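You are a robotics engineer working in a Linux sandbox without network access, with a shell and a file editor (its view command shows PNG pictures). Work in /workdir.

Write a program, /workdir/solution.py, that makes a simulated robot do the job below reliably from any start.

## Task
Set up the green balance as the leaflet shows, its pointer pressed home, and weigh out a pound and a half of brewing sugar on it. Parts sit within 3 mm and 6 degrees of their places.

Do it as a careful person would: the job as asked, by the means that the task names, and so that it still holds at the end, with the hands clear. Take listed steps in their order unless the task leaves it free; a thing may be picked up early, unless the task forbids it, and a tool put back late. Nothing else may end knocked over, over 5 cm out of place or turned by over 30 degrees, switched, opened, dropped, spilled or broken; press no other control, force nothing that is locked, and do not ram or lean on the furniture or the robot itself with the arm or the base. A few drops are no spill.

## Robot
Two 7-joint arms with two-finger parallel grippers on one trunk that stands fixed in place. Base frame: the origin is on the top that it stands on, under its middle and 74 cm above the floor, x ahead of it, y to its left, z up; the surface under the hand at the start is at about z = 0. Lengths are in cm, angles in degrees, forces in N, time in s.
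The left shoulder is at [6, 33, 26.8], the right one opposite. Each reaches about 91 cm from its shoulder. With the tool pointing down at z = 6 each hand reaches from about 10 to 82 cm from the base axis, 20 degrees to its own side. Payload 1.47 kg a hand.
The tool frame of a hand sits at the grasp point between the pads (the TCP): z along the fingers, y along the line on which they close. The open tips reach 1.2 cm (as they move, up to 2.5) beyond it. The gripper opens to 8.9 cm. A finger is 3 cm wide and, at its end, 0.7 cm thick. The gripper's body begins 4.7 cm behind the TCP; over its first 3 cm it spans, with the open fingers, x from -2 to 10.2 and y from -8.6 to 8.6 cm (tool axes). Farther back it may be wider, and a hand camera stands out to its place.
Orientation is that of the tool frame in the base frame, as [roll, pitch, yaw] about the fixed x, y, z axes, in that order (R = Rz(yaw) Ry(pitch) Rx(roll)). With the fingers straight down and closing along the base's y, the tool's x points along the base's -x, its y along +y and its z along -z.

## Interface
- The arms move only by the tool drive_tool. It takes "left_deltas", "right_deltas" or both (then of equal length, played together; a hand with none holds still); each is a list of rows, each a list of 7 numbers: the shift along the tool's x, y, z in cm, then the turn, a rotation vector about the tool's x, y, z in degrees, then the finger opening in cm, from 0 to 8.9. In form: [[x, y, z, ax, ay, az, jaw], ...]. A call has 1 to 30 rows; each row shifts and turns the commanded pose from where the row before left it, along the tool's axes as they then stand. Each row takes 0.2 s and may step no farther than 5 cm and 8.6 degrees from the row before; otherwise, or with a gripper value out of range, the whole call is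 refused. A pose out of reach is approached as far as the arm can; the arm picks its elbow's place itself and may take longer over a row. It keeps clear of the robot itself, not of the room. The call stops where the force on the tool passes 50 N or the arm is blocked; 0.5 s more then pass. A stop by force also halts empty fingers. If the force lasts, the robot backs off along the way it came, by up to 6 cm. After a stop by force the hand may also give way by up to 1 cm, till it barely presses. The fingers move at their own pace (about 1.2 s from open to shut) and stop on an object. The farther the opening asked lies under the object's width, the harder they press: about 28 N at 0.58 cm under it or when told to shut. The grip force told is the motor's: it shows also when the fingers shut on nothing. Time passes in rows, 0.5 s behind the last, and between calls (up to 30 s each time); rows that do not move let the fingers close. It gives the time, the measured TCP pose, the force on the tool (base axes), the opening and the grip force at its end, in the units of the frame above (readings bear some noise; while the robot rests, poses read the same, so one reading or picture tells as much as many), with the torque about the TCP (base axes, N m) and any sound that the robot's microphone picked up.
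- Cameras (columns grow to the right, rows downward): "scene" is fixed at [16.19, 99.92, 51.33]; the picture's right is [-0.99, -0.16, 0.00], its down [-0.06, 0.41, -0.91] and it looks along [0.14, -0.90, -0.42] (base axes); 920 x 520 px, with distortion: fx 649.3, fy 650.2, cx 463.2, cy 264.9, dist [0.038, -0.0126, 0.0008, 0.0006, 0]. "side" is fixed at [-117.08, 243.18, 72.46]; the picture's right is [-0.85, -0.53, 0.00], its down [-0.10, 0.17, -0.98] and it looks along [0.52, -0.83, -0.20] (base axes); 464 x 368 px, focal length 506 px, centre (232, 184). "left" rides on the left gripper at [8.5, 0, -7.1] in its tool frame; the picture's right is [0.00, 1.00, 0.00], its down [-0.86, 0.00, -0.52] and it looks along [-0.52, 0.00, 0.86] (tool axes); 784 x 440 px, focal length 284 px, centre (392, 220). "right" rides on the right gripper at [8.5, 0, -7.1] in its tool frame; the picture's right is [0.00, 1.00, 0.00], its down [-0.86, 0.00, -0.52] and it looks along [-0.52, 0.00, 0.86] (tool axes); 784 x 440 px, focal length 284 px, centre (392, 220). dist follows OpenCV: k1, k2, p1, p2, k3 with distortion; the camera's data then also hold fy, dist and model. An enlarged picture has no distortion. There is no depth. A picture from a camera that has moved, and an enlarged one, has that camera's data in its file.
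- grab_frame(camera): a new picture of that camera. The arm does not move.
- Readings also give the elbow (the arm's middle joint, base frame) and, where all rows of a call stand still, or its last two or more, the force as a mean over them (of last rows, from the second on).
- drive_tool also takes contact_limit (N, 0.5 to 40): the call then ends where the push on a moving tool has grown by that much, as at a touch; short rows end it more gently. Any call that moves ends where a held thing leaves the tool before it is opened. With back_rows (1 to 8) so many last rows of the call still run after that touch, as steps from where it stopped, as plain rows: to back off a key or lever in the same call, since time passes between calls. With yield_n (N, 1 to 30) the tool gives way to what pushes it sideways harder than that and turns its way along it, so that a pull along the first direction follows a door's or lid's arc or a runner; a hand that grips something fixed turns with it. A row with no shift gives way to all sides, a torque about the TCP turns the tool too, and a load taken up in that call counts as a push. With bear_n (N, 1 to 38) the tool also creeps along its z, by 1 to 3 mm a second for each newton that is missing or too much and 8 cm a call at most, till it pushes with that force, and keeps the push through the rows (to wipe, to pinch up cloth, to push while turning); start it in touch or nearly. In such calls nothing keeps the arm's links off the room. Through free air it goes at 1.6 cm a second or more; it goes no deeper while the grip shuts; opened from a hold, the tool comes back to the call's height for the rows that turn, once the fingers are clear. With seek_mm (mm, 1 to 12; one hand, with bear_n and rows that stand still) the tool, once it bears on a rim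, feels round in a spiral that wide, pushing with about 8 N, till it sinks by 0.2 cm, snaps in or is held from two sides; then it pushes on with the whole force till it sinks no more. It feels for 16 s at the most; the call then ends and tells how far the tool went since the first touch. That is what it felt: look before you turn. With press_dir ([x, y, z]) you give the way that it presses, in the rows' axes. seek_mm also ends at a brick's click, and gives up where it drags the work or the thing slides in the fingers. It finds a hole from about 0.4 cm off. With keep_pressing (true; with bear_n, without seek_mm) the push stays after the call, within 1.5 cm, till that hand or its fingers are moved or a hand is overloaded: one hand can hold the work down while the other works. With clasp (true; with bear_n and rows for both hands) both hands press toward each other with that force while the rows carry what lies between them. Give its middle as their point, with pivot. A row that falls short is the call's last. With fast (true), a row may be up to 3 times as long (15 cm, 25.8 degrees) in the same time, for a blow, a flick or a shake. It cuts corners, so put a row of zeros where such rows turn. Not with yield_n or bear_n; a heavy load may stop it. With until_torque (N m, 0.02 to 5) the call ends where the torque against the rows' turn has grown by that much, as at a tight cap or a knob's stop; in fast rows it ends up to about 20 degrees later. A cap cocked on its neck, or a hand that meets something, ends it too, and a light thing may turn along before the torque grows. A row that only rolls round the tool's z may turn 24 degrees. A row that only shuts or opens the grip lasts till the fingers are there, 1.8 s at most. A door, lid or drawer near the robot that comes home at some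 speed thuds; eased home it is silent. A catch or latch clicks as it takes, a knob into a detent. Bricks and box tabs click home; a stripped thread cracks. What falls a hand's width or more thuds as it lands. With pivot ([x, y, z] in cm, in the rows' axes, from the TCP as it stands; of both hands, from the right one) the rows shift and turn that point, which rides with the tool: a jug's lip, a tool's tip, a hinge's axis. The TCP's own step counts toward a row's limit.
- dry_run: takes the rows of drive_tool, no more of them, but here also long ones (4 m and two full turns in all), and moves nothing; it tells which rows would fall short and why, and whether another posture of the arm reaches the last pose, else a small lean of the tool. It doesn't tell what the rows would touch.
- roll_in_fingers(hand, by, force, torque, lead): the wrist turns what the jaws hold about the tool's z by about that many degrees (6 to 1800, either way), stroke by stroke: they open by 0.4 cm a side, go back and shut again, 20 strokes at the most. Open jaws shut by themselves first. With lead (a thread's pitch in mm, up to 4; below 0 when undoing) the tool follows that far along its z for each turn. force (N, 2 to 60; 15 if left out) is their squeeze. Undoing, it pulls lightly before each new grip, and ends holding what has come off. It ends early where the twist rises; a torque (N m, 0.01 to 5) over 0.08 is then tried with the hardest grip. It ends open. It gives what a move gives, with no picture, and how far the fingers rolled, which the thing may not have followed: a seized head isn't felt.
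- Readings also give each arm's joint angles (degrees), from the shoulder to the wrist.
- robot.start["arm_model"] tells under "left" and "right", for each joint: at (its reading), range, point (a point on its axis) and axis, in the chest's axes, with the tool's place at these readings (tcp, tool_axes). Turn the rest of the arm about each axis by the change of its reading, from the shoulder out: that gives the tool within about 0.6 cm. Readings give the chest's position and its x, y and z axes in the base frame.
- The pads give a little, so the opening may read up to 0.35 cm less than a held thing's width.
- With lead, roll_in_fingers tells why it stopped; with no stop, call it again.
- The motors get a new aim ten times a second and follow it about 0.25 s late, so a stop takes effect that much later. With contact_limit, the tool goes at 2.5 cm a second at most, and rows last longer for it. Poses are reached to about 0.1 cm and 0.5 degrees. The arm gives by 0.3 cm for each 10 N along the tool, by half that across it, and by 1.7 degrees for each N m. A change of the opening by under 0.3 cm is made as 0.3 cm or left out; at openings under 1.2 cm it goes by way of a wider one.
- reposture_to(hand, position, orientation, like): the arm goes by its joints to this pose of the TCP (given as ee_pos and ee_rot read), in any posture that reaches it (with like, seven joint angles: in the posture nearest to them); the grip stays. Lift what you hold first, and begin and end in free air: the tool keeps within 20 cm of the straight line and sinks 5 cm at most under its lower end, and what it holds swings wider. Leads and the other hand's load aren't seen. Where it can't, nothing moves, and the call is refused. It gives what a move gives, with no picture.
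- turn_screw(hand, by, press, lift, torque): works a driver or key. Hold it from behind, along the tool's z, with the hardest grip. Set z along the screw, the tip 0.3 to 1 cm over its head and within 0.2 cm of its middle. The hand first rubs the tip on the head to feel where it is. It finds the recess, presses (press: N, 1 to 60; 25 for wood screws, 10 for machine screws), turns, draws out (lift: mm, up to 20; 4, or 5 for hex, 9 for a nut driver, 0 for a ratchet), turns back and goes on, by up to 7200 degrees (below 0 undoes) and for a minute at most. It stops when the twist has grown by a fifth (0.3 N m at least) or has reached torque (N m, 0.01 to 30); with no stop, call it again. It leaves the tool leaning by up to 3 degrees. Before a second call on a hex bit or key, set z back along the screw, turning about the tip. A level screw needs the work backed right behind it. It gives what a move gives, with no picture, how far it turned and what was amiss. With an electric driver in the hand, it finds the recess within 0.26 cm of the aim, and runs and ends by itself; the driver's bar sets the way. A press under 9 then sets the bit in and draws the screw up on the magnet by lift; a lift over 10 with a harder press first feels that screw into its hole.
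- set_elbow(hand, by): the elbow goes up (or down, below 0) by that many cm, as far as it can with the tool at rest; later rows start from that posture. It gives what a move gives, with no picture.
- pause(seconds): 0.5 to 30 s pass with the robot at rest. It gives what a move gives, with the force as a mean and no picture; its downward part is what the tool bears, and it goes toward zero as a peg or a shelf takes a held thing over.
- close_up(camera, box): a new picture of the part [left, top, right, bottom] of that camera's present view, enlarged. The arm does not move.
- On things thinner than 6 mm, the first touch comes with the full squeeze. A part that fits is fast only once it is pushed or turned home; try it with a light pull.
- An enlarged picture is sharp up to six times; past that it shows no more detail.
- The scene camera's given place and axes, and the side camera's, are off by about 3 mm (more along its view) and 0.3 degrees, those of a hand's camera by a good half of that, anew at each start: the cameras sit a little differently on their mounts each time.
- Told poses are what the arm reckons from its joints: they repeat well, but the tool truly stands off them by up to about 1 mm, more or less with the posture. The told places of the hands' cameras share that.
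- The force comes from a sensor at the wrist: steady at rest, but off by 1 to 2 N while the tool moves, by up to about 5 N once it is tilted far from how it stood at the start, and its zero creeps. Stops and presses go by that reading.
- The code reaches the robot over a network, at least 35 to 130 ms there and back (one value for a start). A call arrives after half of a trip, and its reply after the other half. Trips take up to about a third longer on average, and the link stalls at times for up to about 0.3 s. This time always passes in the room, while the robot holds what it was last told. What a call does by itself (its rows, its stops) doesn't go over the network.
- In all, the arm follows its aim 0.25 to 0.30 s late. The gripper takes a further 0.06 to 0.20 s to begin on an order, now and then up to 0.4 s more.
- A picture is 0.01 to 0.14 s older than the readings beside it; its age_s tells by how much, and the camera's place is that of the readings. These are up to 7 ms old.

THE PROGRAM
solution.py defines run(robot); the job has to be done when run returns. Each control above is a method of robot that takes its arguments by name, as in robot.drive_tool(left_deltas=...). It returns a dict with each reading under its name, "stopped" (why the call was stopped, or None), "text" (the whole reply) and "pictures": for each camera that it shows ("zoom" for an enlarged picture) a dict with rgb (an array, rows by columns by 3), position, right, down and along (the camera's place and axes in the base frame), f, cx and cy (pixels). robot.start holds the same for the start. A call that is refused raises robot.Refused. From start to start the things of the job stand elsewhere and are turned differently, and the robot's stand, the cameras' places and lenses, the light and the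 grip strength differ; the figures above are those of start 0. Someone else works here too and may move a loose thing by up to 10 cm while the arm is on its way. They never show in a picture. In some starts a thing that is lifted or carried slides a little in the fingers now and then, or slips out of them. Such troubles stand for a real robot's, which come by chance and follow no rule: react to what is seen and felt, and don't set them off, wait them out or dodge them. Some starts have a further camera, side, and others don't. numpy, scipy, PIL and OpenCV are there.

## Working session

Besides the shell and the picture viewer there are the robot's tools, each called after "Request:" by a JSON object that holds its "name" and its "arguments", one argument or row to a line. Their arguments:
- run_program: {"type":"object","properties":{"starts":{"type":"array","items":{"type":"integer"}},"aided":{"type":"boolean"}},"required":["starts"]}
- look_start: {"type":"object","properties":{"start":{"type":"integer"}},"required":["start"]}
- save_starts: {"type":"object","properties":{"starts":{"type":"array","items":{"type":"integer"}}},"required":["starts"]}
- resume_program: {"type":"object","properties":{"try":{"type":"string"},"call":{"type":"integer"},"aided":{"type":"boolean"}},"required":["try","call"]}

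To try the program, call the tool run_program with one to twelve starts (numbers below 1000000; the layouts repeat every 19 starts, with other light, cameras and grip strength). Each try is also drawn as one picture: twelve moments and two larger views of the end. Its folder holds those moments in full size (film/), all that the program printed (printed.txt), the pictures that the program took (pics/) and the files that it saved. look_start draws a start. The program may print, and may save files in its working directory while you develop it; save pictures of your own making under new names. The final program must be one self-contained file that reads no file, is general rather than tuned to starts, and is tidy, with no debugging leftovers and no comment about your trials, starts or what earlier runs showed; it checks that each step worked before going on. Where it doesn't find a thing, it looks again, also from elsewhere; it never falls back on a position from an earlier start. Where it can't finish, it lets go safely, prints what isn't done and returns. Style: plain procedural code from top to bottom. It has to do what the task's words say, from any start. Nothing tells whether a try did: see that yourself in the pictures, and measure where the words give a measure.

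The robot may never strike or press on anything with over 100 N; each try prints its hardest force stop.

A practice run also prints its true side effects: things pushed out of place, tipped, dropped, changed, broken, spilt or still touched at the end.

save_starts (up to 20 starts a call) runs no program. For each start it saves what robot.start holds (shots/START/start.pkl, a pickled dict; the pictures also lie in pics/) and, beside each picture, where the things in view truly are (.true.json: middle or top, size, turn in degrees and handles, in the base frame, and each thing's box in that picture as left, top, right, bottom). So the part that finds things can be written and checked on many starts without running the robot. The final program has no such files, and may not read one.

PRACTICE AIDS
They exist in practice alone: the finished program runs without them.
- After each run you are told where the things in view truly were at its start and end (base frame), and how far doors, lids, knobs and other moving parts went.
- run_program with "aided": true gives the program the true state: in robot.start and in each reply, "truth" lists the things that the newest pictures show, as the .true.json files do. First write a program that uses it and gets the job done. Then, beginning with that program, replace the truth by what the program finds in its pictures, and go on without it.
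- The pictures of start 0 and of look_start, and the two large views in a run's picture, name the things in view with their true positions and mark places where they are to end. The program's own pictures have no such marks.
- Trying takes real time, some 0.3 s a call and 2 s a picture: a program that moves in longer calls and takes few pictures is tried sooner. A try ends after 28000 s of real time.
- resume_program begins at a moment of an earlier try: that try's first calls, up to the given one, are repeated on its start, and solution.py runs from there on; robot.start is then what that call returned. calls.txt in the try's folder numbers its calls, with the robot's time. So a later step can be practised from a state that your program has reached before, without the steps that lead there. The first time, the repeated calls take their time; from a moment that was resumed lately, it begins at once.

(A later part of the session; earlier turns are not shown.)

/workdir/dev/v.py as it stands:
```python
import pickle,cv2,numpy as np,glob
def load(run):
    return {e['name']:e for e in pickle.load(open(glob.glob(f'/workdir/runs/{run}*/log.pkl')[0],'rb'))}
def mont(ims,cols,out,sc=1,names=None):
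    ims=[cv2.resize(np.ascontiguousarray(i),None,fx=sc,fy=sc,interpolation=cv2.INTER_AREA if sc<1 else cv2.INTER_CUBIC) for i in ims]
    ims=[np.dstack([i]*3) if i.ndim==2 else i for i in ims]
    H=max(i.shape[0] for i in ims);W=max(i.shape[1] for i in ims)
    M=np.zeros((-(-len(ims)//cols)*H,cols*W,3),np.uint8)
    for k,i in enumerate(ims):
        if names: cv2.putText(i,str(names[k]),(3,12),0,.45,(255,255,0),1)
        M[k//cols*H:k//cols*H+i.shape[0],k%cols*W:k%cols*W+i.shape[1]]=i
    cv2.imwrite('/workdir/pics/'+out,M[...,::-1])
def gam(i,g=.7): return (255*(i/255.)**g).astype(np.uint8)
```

Request:
{"name": "run_program", "arguments": {
  "starts": [19,21,22,24,26,29,31,33,34,35,36,37],
  "aided": true
}}

```text
start 19: the program ran to its end; ended at 50 s after 32 calls; force stops 0; side effects: none; picture: runs/007_start19/film.png
truly, at the start (base frame, cm): scale plate middle [45.5, 12.5, 3.8], turned -90.0 degrees; round weight dish middle [22.9, 30.8, 1.8], turned 178.0 degrees; long brass pan middle [31.9, -20.8, 2.4], turned 92.0 degrees; one-pound weight middle [45.9, 39.0, 2.1], turned 12.0 degrees; half-pound weight middle [33.4, 45.4, 1.8], turned 142.0 degrees; half-pound brewing sugar pack middle [59.2, -27.3, 2.7], turned -27.0 degrees; half-pound brewing sugar pack middle [23.8, -30.4, 6.8], turned -35.0 degrees; half-pound brewing sugar pack middle [48.0, -14.7, 6.8], turned -109.0 degrees; red pointer middle [41.5, -8.5, 1.6], turned -121.0 degrees; weight spike middle [30.5, 15.0, 8.8], turned to -0.0 degrees (shut -5.0, open 5.0); pan cradle middle [30.5, -5.0, 8.5], turned to -0.0 degrees (shut -5.0, open 5.0); balance beam middle [30.5, 5.0, 6.7], turned to 0.0 degrees (shut -4.0, open 4.0); half-pound granulated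 sugar pack middle [47.5, -7.0, 5.7], turned -90.0 degrees; kitchen balance middle [30.5, 5.0, 5.3], turned -90.0 degrees; quarter-pound weight middle [47.0, 24.0, 1.8], turned -90.0 degrees; grey work board middle [35.5, 5.0, 1.1], turned -90.0 degrees
truly, at the end (base frame, cm): scale plate middle [45.5, 12.5, 3.8], turned -90.0 degrees; round weight dish middle [22.9, 30.8, 1.8], turned 178.0 degrees; long brass pan middle [31.9, -20.8, 2.4], turned 92.0 degrees; one-pound weight middle [45.9, 39.0, 2.1], turned 12.0 degrees; half-pound weight middle [33.4, 45.4, 1.8], turned 142.0 degrees; half-pound brewing sugar pack middle [59.2, -27.3, 2.7], turned -27.0 degrees; half-pound brewing sugar pack middle [23.8, -30.4, 6.8], turned -35.0 degrees; half-pound brewing sugar pack middle [48.0, -14.7, 6.8], turned -109.0 degrees; red pointer middle [41.5, -8.5, 1.6], turned -121.0 degrees; half-pound granulated sugar pack middle [47.5, -7.0, 5.7], turned -90.0 degrees; quarter-pound weight middle [47.0, 24.0, 1.8], turned -90.0 degrees; pan cradle middle [30.5, -5.0, 8.5], turned to -0.0 degrees (shut -5.0, open 5.0); weight spike middle [30.5, 15.0, 8.8], turned to -0.0 degrees (shut -5.0, open 5.0)
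truly, parts that move: weight spike turns from -5 (shut) to 5 (open) degrees: -0 at the start, -0 to -0 on the way, -0 at the end; pan cradle turns from -5 (shut) to 5 (open) degrees: -0 at the start, -0 to -0 on the way, -0 at the end; balance beam turns from -4 (shut) to 4 (open) degrees: 0 at the start, 0 to 0 on the way, 0 at the end
1.9 left [41.57, 26.15, 38.47] [-179.9, -19.7, -178.3] F [0.0, 0.5, 0.3] w 8.87 0.0  
3.7 right [41.55, -26.19, 38.5] [179.8, -19.9, 178.1] F [-0.5, -0.4, 0.1] w 8.87 0.1  
6.0 left [33.64, 5.0, 33.5] [-179.8, -10.3, -179.9] F [-0.3, 0.3, 0.4] w 8.87 0.1  
7.7 left [33.7, 5.1, 19.57] [179.8, -10.3, -179.8] F [0.1, 0.4, 0.4] w 8.87 0.0  
13.9 left [27.26, 5.08, 19.52] [-180.0, -10.5, 0.1] F [0.0, -0.4, 0.3] w 8.87 0.1  
15.6 left [27.5, 4.97, 33.57] [-179.9, -9.8, -0.1] F [0.4, -0.3, -0.1] w 8.87 0.1  
22.1 left [47.06, 11.01, 38.42] [-179.8, -19.8, 179.9] F [-0.2, 0.8, 0.8] w 8.87 0.1  
24.1 left [40.05, 26.08, 38.41] [180.0, -20.3, -178.6] F [0.2, 0.3, 0.1] w 8.87 0.1  
26.2 left [44.4, 43.69, 38.48] [-180.0, -19.9, -151.9] F [-0.1, 0.6, 0.6] w 8.87 0.0  
29.1 right [33.58, 4.99, 33.47] [-179.7, -9.8, -180.0] F [-0.3, -0.3, 0.2] w 8.87 0.1  
30.9 right [33.61, 5.01, 19.45] [179.8, -10.4, -179.9] F [-0.3, -0.2, 0.2] w 8.87 0.1  
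37.2 right [27.34, 5.08, 19.56] [-179.9, -10.1, -0.2] F [0.0, 0.1, -0.2] w 8.87 0.1  
38.8 right [27.35, 4.96, 33.57] [-179.9, -10.1, -0.1] F [0.2, 0.2, -0.2] w 8.87 0.0  
45.3 right [47.08, -0.93, 38.41] [179.9, -19.9, -179.8] F [-0.4, -0.6, 0.3] w 8.87 0.0  
47.4 right [40.08, -15.99, 38.43] [-179.7, -20.1, 180.0] F [-0.3, -0.5, 0.2] w 8.87 0.0  
49.5 right [44.9, -32.18, 38.44] [-179.9, -20.1, 168.3] F [-0.2, -0.6, 0.4] w 8.87 0.0

start 21: the program ran to its end; ended at 60 s after 33 calls; force stops 0; side effects: none; picture: runs/007_start21/film.png
truly, at the start (base frame, cm): scale plate middle [40.5, 17.5, 3.8], turned -90.0 degrees; round weight dish middle [20.3, 40.6, 1.8], turned -94.0 degrees; long brass pan middle [25.5, -11.5, 2.4], turned -90.0 degrees; one-pound weight middle [34.0, 32.5, 2.1], turned -90.0 degrees; half-pound weight middle [33.9, 40.1, 1.9], turned -36.0 degrees; half-pound brewing sugar pack middle [34.3, -28.8, 6.8], turned -85.0 degrees; half-pound brewing sugar pack middle [18.4, -24.3, 6.8], turned -90.0 degrees; half-pound brewing sugar pack middle [37.1, 6.3, 6.8], turned -26.0 degrees; red pointer middle [32.7, 20.6, 1.6], turned -117.0 degrees; half-pound granulated sugar pack middle [42.5, -2.0, 5.7], turned -90.0 degrees; pan cradle middle [25.5, 0.0, 8.5], turned to 0.0 degrees (shut -5.0, open 5.0); balance beam middle [25.5, 10.0, 6.7], turned to -0.0 degrees (shut -4.0, open 4.0); balance leaflet middle [57.5, 10.0, 13.3], turned -90.0 degrees; quarter-pound weight middle [42.0, 29.0, 1.8], turned -90.0 degrees; kitchen balance middle [25.5, 10.0, 5.3], turned -90.0 degrees; grey work board middle [30.5, 10.0, 1.1], turned -90.0 degrees
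truly, at the end (base frame, cm): scale plate middle [40.5, 17.5, 3.8], turned -90.0 degrees; round weight dish middle [20.3, 40.6, 1.8], turned -94.0 degrees; long brass pan middle [25.5, -11.5, 2.4], turned -90.0 degrees; one-pound weight middle [34.0, 32.5, 2.1], turned -90.0 degrees; half-pound weight middle [33.9, 40.1, 1.9], turned -36.0 degrees; half-pound brewing sugar pack middle [34.3, -28.8, 6.8], turned -85.0 degrees; half-pound brewing sugar pack middle [18.4, -24.3, 6.8], turned -90.0 degrees; half-pound brewing sugar pack middle [37.1, 6.3, 6.8], turned -26.0 degrees; red pointer middle [32.7, 20.6, 1.6], turned -117.0 degrees; half-pound granulated sugar pack middle [42.5, -2.0, 5.7], turned -90.0 degrees; quarter-pound weight middle [42.0, 29.0, 1.8], turned -90.0 degrees; pan cradle middle [25.5, 0.0, 8.5], turned to 0.0 degrees (shut -5.0, open 5.0); weight spike middle [25.5, 20.0, 8.8], turned to 0.0 degrees (shut -5.0, open 5.0)
truly, parts that move: pan cradle turns from -5 (shut) to 5 (open) degrees: 0 at the start, 0 to 0 on the way, 0 at the end; balance beam turns from -4 (shut) to 4 (open) degrees: -0 at the start, -0 to -0 on the way, -0 at the end; weight spike turns from -5 (shut) to 5 (open) degrees: 0 at the start, 0 to 0 on the way, 0 at the end

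start 22: the program ran to its end; ended at 52 s after 32 calls; force stops 0; side effects: none; picture: runs/007_start22/film.png
truly, at the start (base frame, cm): scale plate middle [40.5, 7.5, 3.8], turned -90.0 degrees; round weight dish middle [23.4, 22.2, 1.8], turned -95.0 degrees; long brass pan middle [25.5, -21.5, 2.4], turned -90.0 degrees; one-pound weight middle [35.2, 32.8, 2.1], turned 73.0 degrees; half-pound weight middle [22.7, 33.9, 1.9], turned -17.0 degrees; half-pound brewing sugar pack middle [22.5, -34.4, 6.8], turned 143.0 degrees; half-pound brewing sugar pack middle [41.6, -37.1, 6.8], turned 117.0 degrees; half-pound brewing sugar pack middle [42.5, -21.5, 6.8], turned -90.0 degrees; red pointer middle [44.8, 3.3, 1.6], turned -35.0 degrees; half-pound granulated sugar pack middle [42.5, -12.0, 5.7], turned -90.0 degrees; pan cradle middle [25.5, -10.0, 8.5], turned to 0.0 degrees (shut -5.0, open 5.0); quarter-pound weight middle [42.0, 19.0, 1.8], turned -90.0 degrees; weight spike middle [25.5, 10.0, 8.8], turned to 0.0 degrees (shut -5.0, open 5.0); balance leaflet middle [57.5, 0.0, 13.3], turned -90.0 degrees; balance beam middle [25.5, 0.0, 6.7], turned to -0.0 degrees (shut -4.0, open 4.0); grey work board middle [30.5, 0.0, 1.1], turned -90.0 degrees
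truly, at the end (base frame, cm): scale plate middle [40.5, 7.5, 3.8], turned -90.0 degrees; round weight dish middle [23.4, 22.2, 1.8], turned -95.0 degrees; long brass pan middle [25.5, -21.5, 2.4], turned -90.0 degrees; one-pound weight middle [35.2, 32.8, 2.1], turned 73.0 degrees; half-pound weight middle [22.7, 33.9, 1.9], turned -17.0 degrees; half-pound brewing sugar pack middle [22.5, -34.4, 6.8], turned 143.0 degrees; half-pound brewing sugar pack middle [41.6, -37.1, 6.8], turned 117.0 degrees; half-pound brewing sugar pack middle [42.5, -21.5, 6.8], turned -90.0 degrees; red pointer middle [44.8, 3.3, 1.6], turned -35.0 degrees; quarter-pound weight middle [42.0, 19.0, 1.8], turned -90.0 degrees; half-pound granulated sugar pack middle [42.5, -12.0, 5.7], turned -90.0 degrees; weight spike middle [25.5, 10.0, 8.8], turned to 0.0 degrees (shut -5.0, open 5.0); pan cradle middle [25.5, -10.0, 8.5], turned to 0.0 degrees (shut -5.0, open 5.0)
truly, parts that move: pan cradle turns from -5 (shut) to 5 (open) degrees: 0 at the start, 0 to 0 on the way, 0 at the end; weight spike turns from -5 (shut) to 5 (open) degrees: 0 at the start, 0 to 0 on the way, 0 at the end; balance beam turns from -4 (shut) to 4 (open) degrees: -0 at the start, -0 to -0 on the way, -0 at the end
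1.9 left [41.57, 26.2, 38.41] [-180.0, -19.9, -178.0] F [-0.1, 0.0, 0.0] w 8.88 0.0  
3.7 right [41.52, -26.19, 38.47] [179.9, -19.8, 178.1] F [-0.4, 0.1, 0.3] w 8.88 0.1  
6.8 left [28.54, -0.02, 33.56] [179.9, -10.2, 179.7] F [0.1, 0.1, 0.0] w 8.88 0.0  
8.5 left [28.71, 0.06, 19.49] [180.0, -9.9, -179.8] F [0.0, 0.4, -0.2] w 8.88 0.1  
14.7 left [22.32, 0.0, 19.52] [179.9, -10.0, 0.0] F [-0.2, 0.0, -0.1] w 8.88 0.0  
16.5 left [22.32, -0.03, 33.63] [179.9, -10.0, 0.0] F [-0.2, -0.1, 0.0] w 8.88 0.3  
23.1 left [42.21, 5.91, 38.35] [179.8, -20.2, 179.9] F [-0.1, 0.1, 0.2] w 8.88 0.0  
25.3 left [35.02, 21.06, 38.35] [-179.8, -19.9, -179.9] F [0.1, 0.2, 0.1] w 8.88 0.0  
27.5 left [39.71, 37.94, 38.46] [-179.9, -19.7, -159.1] F [0.2, 0.0, 0.0] w 8.88 0.1  
30.4 right [28.6, -0.01, 33.51] [179.9, -10.1, -180.0] F [0.0, 0.0, 0.1] w 8.88 0.0  
32.2 right [28.77, 0.01, 19.62] [-179.9, -10.2, 179.9] F [-0.3, 0.0, 0.2] w 8.88 0.1  
38.6 right [22.23, -0.02, 19.53] [180.0, -10.1, 0.1] F [0.1, -0.1, 0.0] w 8.88 0.1  
40.4 right [22.37, 0.03, 33.58] [-179.9, -10.1, 0.2] F [0.0, -0.1, -0.4] w 8.88 0.0  
47.0 right [42.08, -6.07, 38.37] [179.9, -19.8, 179.9] F [-0.3, 0.2, -0.1] w 8.88 0.0  
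49.2 right [34.94, -21.0, 38.47] [-179.7, -20.2, 179.8] F [-0.2, 0.3, 0.2] w 8.88 0.0  
51.4 right [39.79, -37.98, 38.47] [-180.0, -20.0, 159.1] F [-0.2, 0.6, 0.1] w 8.88 0.0

start 24: the program ran to its end; ended at 49 s after 32 calls; force stops 0; side effects: none; picture: runs/007_start24/film.png
truly, at the start (base frame, cm): scale plate middle [45.5, 7.5, 3.8], turned -90.0 degrees; round weight dish middle [22.0, 27.0, 1.8], turned 101.0 degrees; long brass pan middle [30.5, -21.5, 2.4], turned -90.0 degrees; one-pound weight middle [39.8, 24.4, 2.1], turned 69.0 degrees; half-pound weight middle [40.0, 34.5, 1.9], turned 77.0 degrees; half-pound brewing sugar pack middle [47.2, -30.6, 6.8], turned 95.0 degrees; half-pound brewing sugar pack middle [38.6, -37.8, 6.8], turned -85.0 degrees; half-pound brewing sugar pack middle [48.3, -19.9, 6.8], turned -175.0 degrees; red pointer middle [47.7, -5.2, 1.6], turned 68.0 degrees; weight spike middle [30.5, 10.0, 8.8], turned to -0.0 degrees (shut -5.0, open 5.0); pan cradle middle [30.5, -10.0, 8.5], turned to -0.0 degrees (shut -5.0, open 5.0); half-pound granulated sugar pack middle [47.5, -12.0, 5.7], turned -90.0 degrees; quarter-pound weight middle [47.0, 19.0, 1.8], turned -90.0 degrees; balance beam middle [30.5, 0.0, 6.7], turned to 0.0 degrees (shut -4.0, open 4.0); balance leaflet middle [62.5, 0.0, 13.3], turned -90.0 degrees; kitchen balance middle [30.5, 0.0, 5.3], turned -90.0 degrees
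truly, at the end (base frame, cm): scale plate middle [45.5, 7.5, 3.8], turned -90.0 degrees; round weight dish middle [22.0, 27.0, 1.8], turned 101.0 degrees; long brass pan middle [30.5, -21.5, 2.4], turned -90.0 degrees; one-pound weight middle [39.8, 24.4, 2.1], turned 69.0 degrees; half-pound weight middle [40.0, 34.5, 1.9], turned 77.0 degrees; half-pound brewing sugar pack middle [47.2, -30.6, 6.8], turned 95.0 degrees; half-pound brewing sugar pack middle [38.6, -37.8, 6.8], turned -85.0 degrees; half-pound brewing sugar pack middle [48.3, -19.9, 6.8], turned -175.0 degrees; red pointer middle [47.7, -5.2, 1.6], turned 68.0 degrees; quarter-pound weight middle [47.0, 19.0, 1.8], turned -90.0 degrees; half-pound granulated sugar pack middle [47.5, -12.0, 5.7], turned -90.0 degrees; weight spike middle [30.5, 10.0, 8.8], turned to -0.0 degrees (shut -5.0, open 5.0); pan cradle middle [30.5, -10.0, 8.5], turned to -0.0 degrees (shut -5.0, open 5.0)
truly, parts that move: weight spike turns from -5 (shut) to 5 (open) degrees: -0 at the start, -0 to -0 on the way, -0 at the end; pan cradle turns from -5 (shut) to 5 (open) degrees: -0 at the start, -0 to -0 on the way, -0 at the end; balance beam turns from -4 (shut) to 4 (open) degrees: 0 at the start, 0 to 0 on the way, 0 at the end

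start 26: the program ran to its end; ended at 52 s after 32 calls; force stops 0; side effects: none; picture: runs/007_start26/film.png
truly, at the start (base frame, cm): scale plate middle [45.5, 12.5, 3.8], turned -90.0 degrees; round weight dish middle [18.8, 23.4, 1.6], turned -82.0 degrees; long brass pan middle [25.0, -22.5, 2.4], turned -103.0 degrees; one-pound weight middle [31.1, 31.0, 2.1], turned 61.0 degrees; half-pound weight middle [28.8, 39.7, 1.9], turned 80.0 degrees; half-pound brewing sugar pack middle [28.5, -34.3, 6.8], turned 42.0 degrees; half-pound brewing sugar pack middle [45.6, -24.0, 6.8], turned 57.0 degrees; half-pound brewing sugar pack middle [47.5, -16.5, 6.8], turned -90.0 degrees; red pointer middle [39.0, 18.0, 1.6], turned -163.0 degrees; weight spike middle [30.5, 15.0, 8.8], turned to -0.0 degrees (shut -5.0, open 5.0); pan cradle middle [30.5, -5.0, 8.5], turned to -0.0 degrees (shut -5.0, open 5.0); half-pound granulated sugar pack middle [47.5, -7.0, 5.7], turned -90.0 degrees; balance beam middle [30.5, 5.0, 6.7], turned to 0.0 degrees (shut -4.0, open 4.0); kitchen balance middle [30.5, 5.0, 5.3], turned -90.0 degrees; quarter-pound weight middle [47.0, 24.0, 1.8], turned -90.0 degrees; grey work board middle [35.5, 5.0, 1.1], turned -90.0 degrees
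truly, at the end (base frame, cm): scale plate middle [45.5, 12.5, 3.8], turned -90.0 degrees; round weight dish middle [18.8, 23.4, 1.6], turned -82.0 degrees; long brass pan middle [25.0, -22.5, 2.4], turned -103.0 degrees; one-pound weight middle [31.1, 31.0, 2.1], turned 61.0 degrees; half-pound weight middle [28.8, 39.7, 1.9], turned 80.0 degrees; half-pound brewing sugar pack middle [28.5, -34.3, 6.8], turned 42.0 degrees; half-pound brewing sugar pack middle [45.6, -24.0, 6.8], turned 57.0 degrees; half-pound brewing sugar pack middle [47.5, -16.5, 6.8], turned -90.0 degrees; red pointer middle [39.0, 18.0, 1.6], turned -163.0 degrees; half-pound granulated sugar pack middle [47.5, -7.0, 5.7], turned -90.0 degrees; quarter-pound weight middle [47.0, 24.0, 1.8], turned -90.0 degrees; pan cradle middle [30.5, -5.0, 8.5], turned to -0.0 degrees (shut -5.0, open 5.0); weight spike middle [30.5, 15.0, 8.8], turned to -0.0 degrees (shut -5.0, open 5.0)
truly, parts that move: weight spike turns from -5 (shut) to 5 (open) degrees: -0 at the start, -0 to -0 on the way, -0 at the end; pan cradle turns from -5 (shut) to 5 (open) degrees: -0 at the start, -0 to -0 on the way, -0 at the end; balance beam turns from -4 (shut) to 4 (open) degrees: 0 at the start, 0 to 0 on the way, 0 at the end

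start 29: the program ran to its end; ended at 52 s after 32 calls; force stops 0; side effects: none; picture: runs/007_start29/film.png
truly, at the start (base frame, cm): scale plate middle [40.5, 7.5, 3.8], turned -90.0 degrees; round weight dish middle [20.0, 21.1, 1.8], turned -80.0 degrees; long brass pan middle [17.7, -19.2, 2.4], turned 89.0 degrees; one-pound weight middle [21.6, 34.5, 2.1], turned -154.0 degrees; half-pound weight middle [32.8, 34.4, 1.9], turned 135.0 degrees; half-pound brewing sugar pack middle [21.3, -37.5, 6.8], turned 28.0 degrees; half-pound brewing sugar pack middle [34.6, -33.8, 6.8], turned -105.0 degrees; half-pound brewing sugar pack middle [34.6, -18.3, 6.8], turned 70.0 degrees; red pointer middle [40.5, -4.8, 1.6], turned 46.0 degrees; half-pound granulated sugar pack middle [42.5, -12.0, 5.7], turned -90.0 degrees; weight spike middle [25.5, 10.0, 8.8], turned to -0.0 degrees (shut -5.0, open 5.0); pan cradle middle [25.5, -10.0, 8.5], turned to -0.0 degrees (shut -5.0, open 5.0); balance beam middle [25.5, 0.0, 6.7], turned to 0.0 degrees (shut -4.0, open 4.0); balance leaflet middle [58.2, 1.1, 13.3], turned -90.0 degrees; quarter-pound weight middle [42.0, 19.0, 1.8], turned -90.0 degrees; kitchen balance middle [25.5, 0.0, 5.3], turned -90.0 degrees
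truly, at the end (base frame, cm): scale plate middle [40.5, 7.5, 3.8], turned -90.0 degrees; round weight dish middle [20.0, 21.1, 1.8], turned -80.0 degrees; long brass pan middle [17.7, -19.2, 2.4], turned 89.0 degrees; one-pound weight middle [21.6, 34.5, 2.1], turned -154.0 degrees; half-pound weight middle [32.8, 34.4, 1.9], turned 135.0 degrees; half-pound brewing sugar pack middle [21.3, -37.5, 6.8], turned 28.0 degrees; half-pound brewing sugar pack middle [34.6, -33.8, 6.8], turned -105.0 degrees; half-pound brewing sugar pack middle [34.6, -18.3, 6.8], turned 70.0 degrees; red pointer middle [40.5, -4.8, 1.6], turned 46.0 degrees; quarter-pound weight middle [42.0, 19.0, 1.8], turned -90.0 degrees; half-pound granulated sugar pack middle [42.5, -12.0, 5.7], turned -90.0 degrees; weight spike middle [25.5, 10.0, 8.8], turned to -0.0 degrees (shut -5.0, open 5.0); pan cradle middle [25.5, -10.0, 8.5], turned to -0.0 degrees (shut -5.0, open 5.0)
truly, parts that move: weight spike turns from -5 (shut) to 5 (open) degrees: -0 at the start, -0 to -0 on the way, -0 at the end; pan cradle turns from -5 (shut) to 5 (open) degrees: -0 at the start, -0 to -0 on the way, -0 at the end; balance beam turns from -4 (shut) to 4 (open) degrees: 0 at the start, 0 to 0 on the way, 0 at the end

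start 31: the program ran to its end; ended at 43 s after 32 calls; force stops 0; side effects: none; picture: runs/007_start31/film.png
truly, at the start (base frame, cm): scale plate middle [45.5, 22.5, 3.8], turned -90.0 degrees; round weight dish middle [25.1, 36.4, 1.8], turned -4.0 degrees; long brass pan middle [21.9, -5.1, 2.4], turned 92.0 degrees; one-pound weight middle [27.5, 49.5, 2.1], turned -127.0 degrees; half-pound weight middle [41.9, 47.7, 1.9], turned 37.0 degrees; half-pound brewing sugar pack middle [39.1, -34.3, 2.7], turned 165.0 degrees; half-pound brewing sugar pack middle [25.7, -18.8, 6.8], turned -165.0 degrees; half-pound brewing sugar pack middle [39.2, -2.8, 6.8], turned -9.0 degrees; red pointer middle [50.0, 28.8, 1.7], turned 110.0 degrees; half-pound granulated sugar pack middle [47.5, 3.0, 5.7], turned -90.0 degrees; pan cradle middle [30.5, 5.0, 8.5], turned to -0.0 degrees (shut -5.0, open 5.0); weight spike middle [30.5, 25.0, 8.8], turned to -0.0 degrees (shut -5.0, open 5.0); quarter-pound weight middle [47.0, 34.0, 1.8], turned -90.0 degrees; balance leaflet middle [63.0, 15.9, 13.3], turned -90.0 degrees; balance beam middle [30.5, 15.0, 6.7], turned to 0.0 degrees (shut -4.0, open 4.0); grey work board middle [35.5, 15.0, 1.1], turned -90.0 degrees
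truly, at the end (base frame, cm): scale plate middle [45.5, 22.5, 3.8], turned -90.0 degrees; round weight dish middle [25.1, 36.4, 1.8], turned -4.0 degrees; long brass pan middle [21.9, -5.1, 2.4], turned 92.0 degrees; one-pound weight middle [27.5, 49.5, 2.1], turned -127.0 degrees; half-pound weight middle [41.9, 47.7, 1.9], turned 37.0 degrees; half-pound brewing sugar pack middle [39.1, -34.3, 2.7], turned 165.0 degrees; half-pound brewing sugar pack middle [25.7, -18.8, 6.8], turned -165.0 degrees; half-pound brewing sugar pack middle [39.2, -2.8, 6.8], turned -9.0 degrees; red pointer middle [50.0, 28.8, 1.7], turned 110.0 degrees; half-pound granulated sugar pack middle [47.5, 3.0, 5.7], turned -90.0 degrees; pan cradle middle [30.5, 5.0, 8.5], turned to -0.0 degrees (shut -5.0, open 5.0); quarter-pound weight middle [47.0, 34.0, 1.8], turned -90.0 degrees; weight spike middle [30.5, 25.0, 8.8], turned to -0.0 degrees (shut -5.0, open 5.0)
truly, parts that move: pan cradle turns from -5 (shut) to 5 (open) degrees: -0 at the start, -0 to -0 on the way, -0 at the end; weight spike turns from -5 (shut) to 5 (open) degrees: -0 at the start, -0 to -0 on the way, -0 at the end; balance beam turns from -4 (shut) to 4 (open) degrees: 0 at the start, 0 to 0 on the way, 0 at the end

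start 33: the program ran to its end; ended at 51 s after 32 calls; force stops 0; side effects: none; picture: runs/007_start33/film.png
truly, at the start (base frame, cm): scale plate middle [45.5, 7.5, 3.8], turned -90.0 degrees; round weight dish middle [19.8, 29.3, 1.8], turned -39.0 degrees; long brass pan middle [23.0, -22.6, 2.4], turned -69.0 degrees; one-pound weight middle [31.7, 27.4, 2.1], turned 79.0 degrees; half-pound weight middle [35.0, 41.1, 1.6], turned 178.0 degrees; half-pound brewing sugar pack middle [41.1, -37.7, 6.8], turned 41.0 degrees; half-pound brewing sugar pack middle [31.6, -39.5, 6.8], turned -76.0 degrees; half-pound brewing sugar pack middle [46.1, -20.0, 6.8], turned -90.0 degrees; red pointer middle [48.4, 12.4, 1.6], turned 164.0 degrees; pan cradle middle [30.5, -10.0, 8.5], turned to -0.0 degrees (shut -5.0, open 5.0); weight spike middle [30.5, 10.0, 8.8], turned to -0.0 degrees (shut -5.0, open 5.0); half-pound granulated sugar pack middle [47.5, -12.0, 5.7], turned -90.0 degrees; balance beam middle [30.5, 0.0, 6.7], turned to 0.0 degrees (shut -4.0, open 4.0); kitchen balance middle [30.5, 0.0, 5.3], turned -90.0 degrees; grey work board middle [35.5, 0.0, 1.1], turned -90.0 degrees; quarter-pound weight middle [47.0, 19.0, 1.8], turned -90.0 degrees
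truly, at the end (base frame, cm): scale plate middle [45.5, 7.5, 3.8], turned -90.0 degrees; round weight dish middle [19.8, 29.3, 1.8], turned -39.0 degrees; long brass pan middle [23.0, -22.6, 2.4], turned -69.0 degrees; one-pound weight middle [31.7, 27.4, 2.1], turned 79.0 degrees; half-pound weight middle [35.0, 41.1, 1.6], turned 178.0 degrees; half-pound brewing sugar pack middle [41.1, -37.7, 6.8], turned 41.0 degrees; half-pound brewing sugar pack middle [31.6, -39.5, 6.8], turned -76.0 degrees; half-pound brewing sugar pack middle [46.1, -20.0, 6.8], turned -90.0 degrees; red pointer middle [48.4, 12.4, 1.6], turned 164.0 degrees; quarter-pound weight middle [47.0, 19.0, 1.8], turned -90.0 degrees; half-pound granulated sugar pack middle [47.5, -12.0, 5.7], turned -90.0 degrees; weight spike middle [30.5, 10.0, 8.8], turned to -0.0 degrees (shut -5.0, open 5.0); pan cradle middle [30.5, -10.0, 8.5], turned to -0.0 degrees (shut -5.0, open 5.0)
truly, parts that move: pan cradle turns from -5 (shut) to 5 (open) degrees: -0 at the start, -0 to -0 on the way, -0 at the end; weight spike turns from -5 (shut) to 5 (open) degrees: -0 at the start, -0 to -0 on the way, -0 at the end; balance beam turns from -4 (shut) to 4 (open) degrees: 0 at the start, 0 to 0 on the way, 0 at the end

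start 34: the program ran to its end; ended at 49 s after 32 calls; force stops 0; side effects: none; picture: runs/007_start34/film.png
truly, at the start (base frame, cm): scale plate middle [45.5, 17.5, 3.8], turned -90.0 degrees; round weight dish middle [27.0, 42.7, 1.8], turned 114.0 degrees; long brass pan middle [18.4, -2.8, 2.2], turned -8.0 degrees; one-pound weight middle [48.7, 36.3, 2.1], turned 122.0 degrees; half-pound weight middle [37.9, 49.1, 1.9], turned -41.0 degrees; half-pound brewing sugar pack middle [26.2, -22.5, 6.8], turned -76.0 degrees; half-pound brewing sugar pack middle [48.1, -18.9, 6.8], turned -167.0 degrees; half-pound brewing sugar pack middle [37.9, -11.3, 6.8], turned -2.0 degrees; red pointer middle [49.0, 10.2, 1.6], turned -56.0 degrees; half-pound granulated sugar pack middle [47.5, -2.0, 5.7], turned -90.0 degrees; weight spike middle [30.5, 20.0, 8.8], turned to 0.0 degrees (shut -5.0, open 5.0); pan cradle middle [30.5, 0.0, 8.5], turned to 0.0 degrees (shut -5.0, open 5.0); balance leaflet middle [62.5, 10.0, 13.3], turned -90.0 degrees; balance beam middle [30.5, 10.0, 6.7], turned to -0.0 degrees (shut -4.0, open 4.0); quarter-pound weight middle [47.0, 29.0, 1.8], turned -90.0 degrees; kitchen balance middle [30.5, 10.0, 5.3], turned -90.0 degrees
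truly, at the end (base frame, cm): scale plate middle [45.5, 17.5, 3.8], turned -90.0 degrees; round weight dish middle [27.0, 42.7, 1.8], turned 114.0 degrees; long brass pan middle [18.4, -2.8, 2.2], turned -8.0 degrees; one-pound weight middle [48.7, 36.3, 2.1], turned 122.0 degrees; half-pound weight middle [37.9, 49.1, 1.9], turned -41.0 degrees; half-pound brewing sugar pack middle [26.2, -22.5, 6.8], turned -76.0 degrees; half-pound brewing sugar pack middle [48.1, -18.9, 6.8], turned -167.0 degrees; half-pound brewing sugar pack middle [37.9, -11.3, 6.8], turned -2.0 degrees; red pointer middle [49.0, 10.2, 1.6], turned -56.0 degrees; half-pound granulated sugar pack middle [47.5, -2.0, 5.7], turned -90.0 degrees; quarter-pound weight middle [47.0, 29.0, 1.8], turned -90.0 degrees; pan cradle middle [30.5, 0.0, 8.5], turned to 0.0 degrees (shut -5.0, open 5.0); weight spike middle [30.5, 20.0, 8.8], turned to 0.0 degrees (shut -5.0, open 5.0)
truly, parts that move: weight spike turns from -5 (shut) to 5 (open) degrees: 0 at the start, 0 to 0 on the way, 0 at the end; pan cradle turns from -5 (shut) to 5 (open) degrees: 0 at the start, 0 to 0 on the way, 0 at the end; balance beam turns from -4 (shut) to 4 (open) degrees: -0 at the start, -0 to -0 on the way, -0 at the end

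start 35: the program ran to its end; ended at 51 s after 32 calls; force stops 0; side effects: none; picture: runs/007_start35/film.png
truly, at the start (base frame, cm): scale plate middle [45.5, 7.5, 3.8], turned -90.0 degrees; round weight dish middle [21.6, 21.1, 1.8], turned -146.0 degrees; long brass pan middle [30.5, -21.5, 2.4], turned -90.0 degrees; one-pound weight middle [47.3, 26.5, 2.1], turned -84.0 degrees; half-pound weight middle [40.2, 31.5, 1.9], turned -94.0 degrees; half-pound brewing sugar pack middle [24.2, -35.2, 6.8], turned -31.0 degrees; half-pound brewing sugar pack middle [39.2, -35.9, 6.8], turned 81.0 degrees; half-pound brewing sugar pack middle [47.5, -21.5, 6.8], turned -90.0 degrees; red pointer middle [42.8, -17.4, 1.6], turned -8.0 degrees; weight spike middle [30.5, 10.0, 8.8], turned to 0.0 degrees (shut -5.0, open 5.0); balance beam middle [30.5, 0.0, 6.7], turned to -0.0 degrees (shut -4.0, open 4.0); balance leaflet middle [62.7, -1.6, 13.3], turned -90.0 degrees; quarter-pound weight middle [47.0, 19.0, 1.8], turned -90.0 degrees; pan cradle middle [30.5, -10.0, 8.5], turned to 0.0 degrees (shut -5.0, open 5.0); half-pound granulated sugar pack middle [47.5, -12.0, 5.7], turned -90.0 degrees; grey work board middle [35.5, 0.0, 1.1], turned -90.0 degrees
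truly, at the end (base frame, cm): scale plate middle [45.5, 7.5, 3.8], turned -90.0 degrees; round weight dish middle [21.6, 21.1, 1.8], turned -146.0 degrees; long brass pan middle [30.5, -21.5, 2.4], turned -90.0 degrees; one-pound weight middle [47.3, 26.5, 2.1], turned -84.0 degrees; half-pound weight middle [40.2, 31.5, 1.9], turned -94.0 degrees; half-pound brewing sugar pack middle [24.2, -35.2, 6.8], turned -31.0 degrees; half-pound brewing sugar pack middle [39.2, -35.9, 6.8], turned 81.0 degrees; half-pound brewing sugar pack middle [47.5, -21.5, 6.8], turned -90.0 degrees; red pointer middle [42.8, -17.4, 1.6], turned -8.0 degrees; quarter-pound weight middle [47.0, 19.0, 1.8], turned -90.0 degrees; half-pound granulated sugar pack middle [47.5, -12.0, 5.7], turned -90.0 degrees; weight spike middle [30.5, 10.0, 8.8], turned to 0.0 degrees (shut -5.0, open 5.0); pan cradle middle [30.5, -10.0, 8.5], turned to 0.0 degrees (shut -5.0, open 5.0)
truly, parts that move: weight spike turns from -5 (shut) to 5 (open) degrees: 0 at the start, 0 to 0 on the way, 0 at the end; balance beam turns from -4 (shut) to 4 (open) degrees: -0 at the start, -0 to -0 on the way, -0 at the end; pan cradle turns from -5 (shut) to 5 (open) degrees: 0 at the start, 0 to 0 on the way, 0 at the end

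start 36: the program ran to its end; ended at 52 s after 32 calls; force stops 0; side effects: none; picture: runs/007_start36/film.png
truly, at the start (base frame, cm): scale plate middle [45.5, 17.5, 3.8], turned -90.0 degrees; round weight dish middle [26.5, 36.3, 1.8], turned 83.0 degrees; long brass pan middle [32.0, -18.3, 2.4], turned -104.0 degrees; one-pound weight middle [39.0, 32.5, 2.1], turned -90.0 degrees; half-pound weight middle [42.1, 40.9, 1.9], turned 120.0 degrees; half-pound brewing sugar pack middle [25.8, -29.2, 6.8], turned -74.0 degrees; half-pound brewing sugar pack middle [36.4, -37.9, 2.7], turned -35.0 degrees; half-pound brewing sugar pack middle [47.5, -11.5, 6.8], turned -90.0 degrees; red pointer middle [41.4, 15.8, 1.6], turned -82.0 degrees; weight spike middle [30.5, 20.0, 8.8], turned to -0.0 degrees (shut -5.0, open 5.0); pan cradle middle [30.5, 0.0, 8.5], turned to -0.0 degrees (shut -5.0, open 5.0); balance beam middle [30.5, 10.0, 6.7], turned to 0.0 degrees (shut -4.0, open 4.0); half-pound granulated sugar pack middle [47.5, -2.0, 5.7], turned -90.0 degrees; kitchen balance middle [30.5, 10.0, 5.3], turned -90.0 degrees; grey work board middle [35.5, 10.0, 1.1], turned -90.0 degrees; quarter-pound weight middle [47.0, 29.0, 1.8], turned -90.0 degrees
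truly, at the end (base frame, cm): scale plate middle [45.5, 17.5, 3.8], turned -90.0 degrees; round weight dish middle [26.5, 36.3, 1.8], turned 83.0 degrees; long brass pan middle [32.0, -18.3, 2.4], turned -104.0 degrees; one-pound weight middle [39.0, 32.5, 2.1], turned -90.0 degrees; half-pound weight middle [42.1, 40.9, 1.9], turned 120.0 degrees; half-pound brewing sugar pack middle [25.8, -29.2, 6.8], turned -74.0 degrees; half-pound brewing sugar pack middle [36.4, -37.9, 2.7], turned -35.0 degrees; half-pound brewing sugar pack middle [47.5, -11.5, 6.8], turned -90.0 degrees; red pointer middle [41.4, 15.8, 1.6], turned -82.0 degrees; half-pound granulated sugar pack middle [47.5, -2.0, 5.7], turned -90.0 degrees; quarter-pound weight middle [47.0, 29.0, 1.8], turned -90.0 degrees; pan cradle middle [30.5, 0.0, 8.5], turned to -0.0 degrees (shut -5.0, open 5.0); weight spike middle [30.5, 20.0, 8.8], turned to -0.0 degrees (shut -5.0, open 5.0)
truly, parts that move: weight spike turns from -5 (shut) to 5 (open) degrees: -0 at the start, -0 to -0 on the way, -0 at the end; pan cradle turns from -5 (shut) to 5 (open) degrees: -0 at the start, -0 to -0 on the way, -0 at the end; balance beam turns from -4 (shut) to 4 (open) degrees: 0 at the start, 0 to 0 on the way, 0 at the end

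start 37: the program ran to its end; ended at 51 s after 32 calls; force stops 0; side effects: none; picture: runs/007_start37/film.png
truly, at the start (base frame, cm): scale plate middle [45.5, 12.5, 3.8], turned -90.0 degrees; round weight dish middle [37.6, 41.7, 1.8], turned 79.0 degrees; long brass pan middle [26.2, -17.5, 2.4], turned 87.0 degrees; one-pound weight middle [28.8, 23.6, 2.1], turned 110.0 degrees; half-pound weight middle [26.1, 39.1, 1.9], turned -174.0 degrees; half-pound brewing sugar pack middle [29.7, -43.1, 2.7], turned 111.0 degrees; half-pound brewing sugar pack middle [40.9, -32.8, 6.8], turned 14.0 degrees; half-pound brewing sugar pack middle [47.5, -16.5, 6.8], turned -90.0 degrees; red pointer middle [40.3, -1.0, 1.6], turned -160.0 degrees; half-pound granulated sugar pack middle [47.5, -7.0, 5.7], turned -90.0 degrees; pan cradle middle [30.5, -5.0, 8.5], turned to 0.0 degrees (shut -5.0, open 5.0); weight spike middle [30.5, 15.0, 8.8], turned to 0.0 degrees (shut -5.0, open 5.0); balance beam middle [30.5, 5.0, 6.7], turned to -0.0 degrees (shut -4.0, open 4.0); kitchen balance middle [30.5, 5.0, 5.3], turned -90.0 degrees; balance leaflet middle [62.9, 4.3, 13.3], turned -90.0 degrees; grey work board middle [35.5, 5.0, 1.1], turned -90.0 degrees
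truly, at the end (base frame, cm): scale plate middle [45.5, 12.5, 3.8], turned -90.0 degrees; round weight dish middle [37.6, 41.7, 1.8], turned 79.0 degrees; long brass pan middle [26.2, -17.5, 2.4], turned 87.0 degrees; one-pound weight middle [28.8, 23.6, 2.1], turned 110.0 degrees; half-pound weight middle [26.1, 39.1, 1.9], turned -174.0 degrees; half-pound brewing sugar pack middle [29.7, -43.1, 2.7], turned 111.0 degrees; half-pound brewing sugar pack middle [40.9, -32.8, 6.8], turned 14.0 degrees; half-pound brewing sugar pack middle [47.5, -16.5, 6.8], turned -90.0 degrees; red pointer middle [40.3, -1.0, 1.6], turned -160.0 degrees; half-pound granulated sugar pack middle [47.5, -7.0, 5.7], turned -90.0 degrees; quarter-pound weight middle [47.0, 24.0, 1.8], turned -90.0 degrees; pan cradle middle [30.5, -5.0, 8.5], turned to 0.0 degrees (shut -5.0, open 5.0); weight spike middle [30.5, 15.0, 8.8], turned to 0.0 degrees (shut -5.0, open 5.0)
truly, parts that move: pan cradle turns from -5 (shut) to 5 (open) degrees: 0 at the start, 0 to 0 on the way, 0 at the end; weight spike turns from -5 (shut) to 5 (open) degrees: 0 at the start, 0 to 0 on the way, 0 at the end; balance beam turns from -4 (shut) to 4 (open) degrees: -0 at the start, -0 to -0 on the way, -0 at the end
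```

```bash
cd /workdir; grep -h "stopped" runs/007*/printed.txt; sed -n 14,40p runs/007_start21/calls.txt | cut -c1-150; cd dev; python3 -c "
from v import *
ims=[];ns=[]
for r,n in [(19,'right_sur1'),(31,'right_sur2'),(33,'left_sur1'),(37,'right_sur2'),(21,'left_cal1'),(29,'right_cal2')]:
    ims.append(load(f'007_start{r}')[n]['pic']['rgb'][::-1,::-1]);ns.append(f'{r} {n}')
mont(ims,2,'a.png',1,ns)
"
```

```text
14 31.8 s drive_tool
15 31.9 s grab_frame
16 33.9 s drive_tool
17 33.9 s grab_frame
18 36.2 s drive_tool
19 36.2 s grab_frame
20 39.4 s drive_tool
21 39.4 s close_up
22 41.0 s drive_tool
23 41.1 s close_up
24 47.1 s drive_tool
25 47.1 s close_up
26 48.8 s drive_tool
27 48.8 s close_up
28 55.5 s drive_tool
29 55.6 s grab_frame
30 57.6 s drive_tool
31 57.7 s grab_frame
32 59.5 s drive_tool
33 59.5 s grab_frame
```

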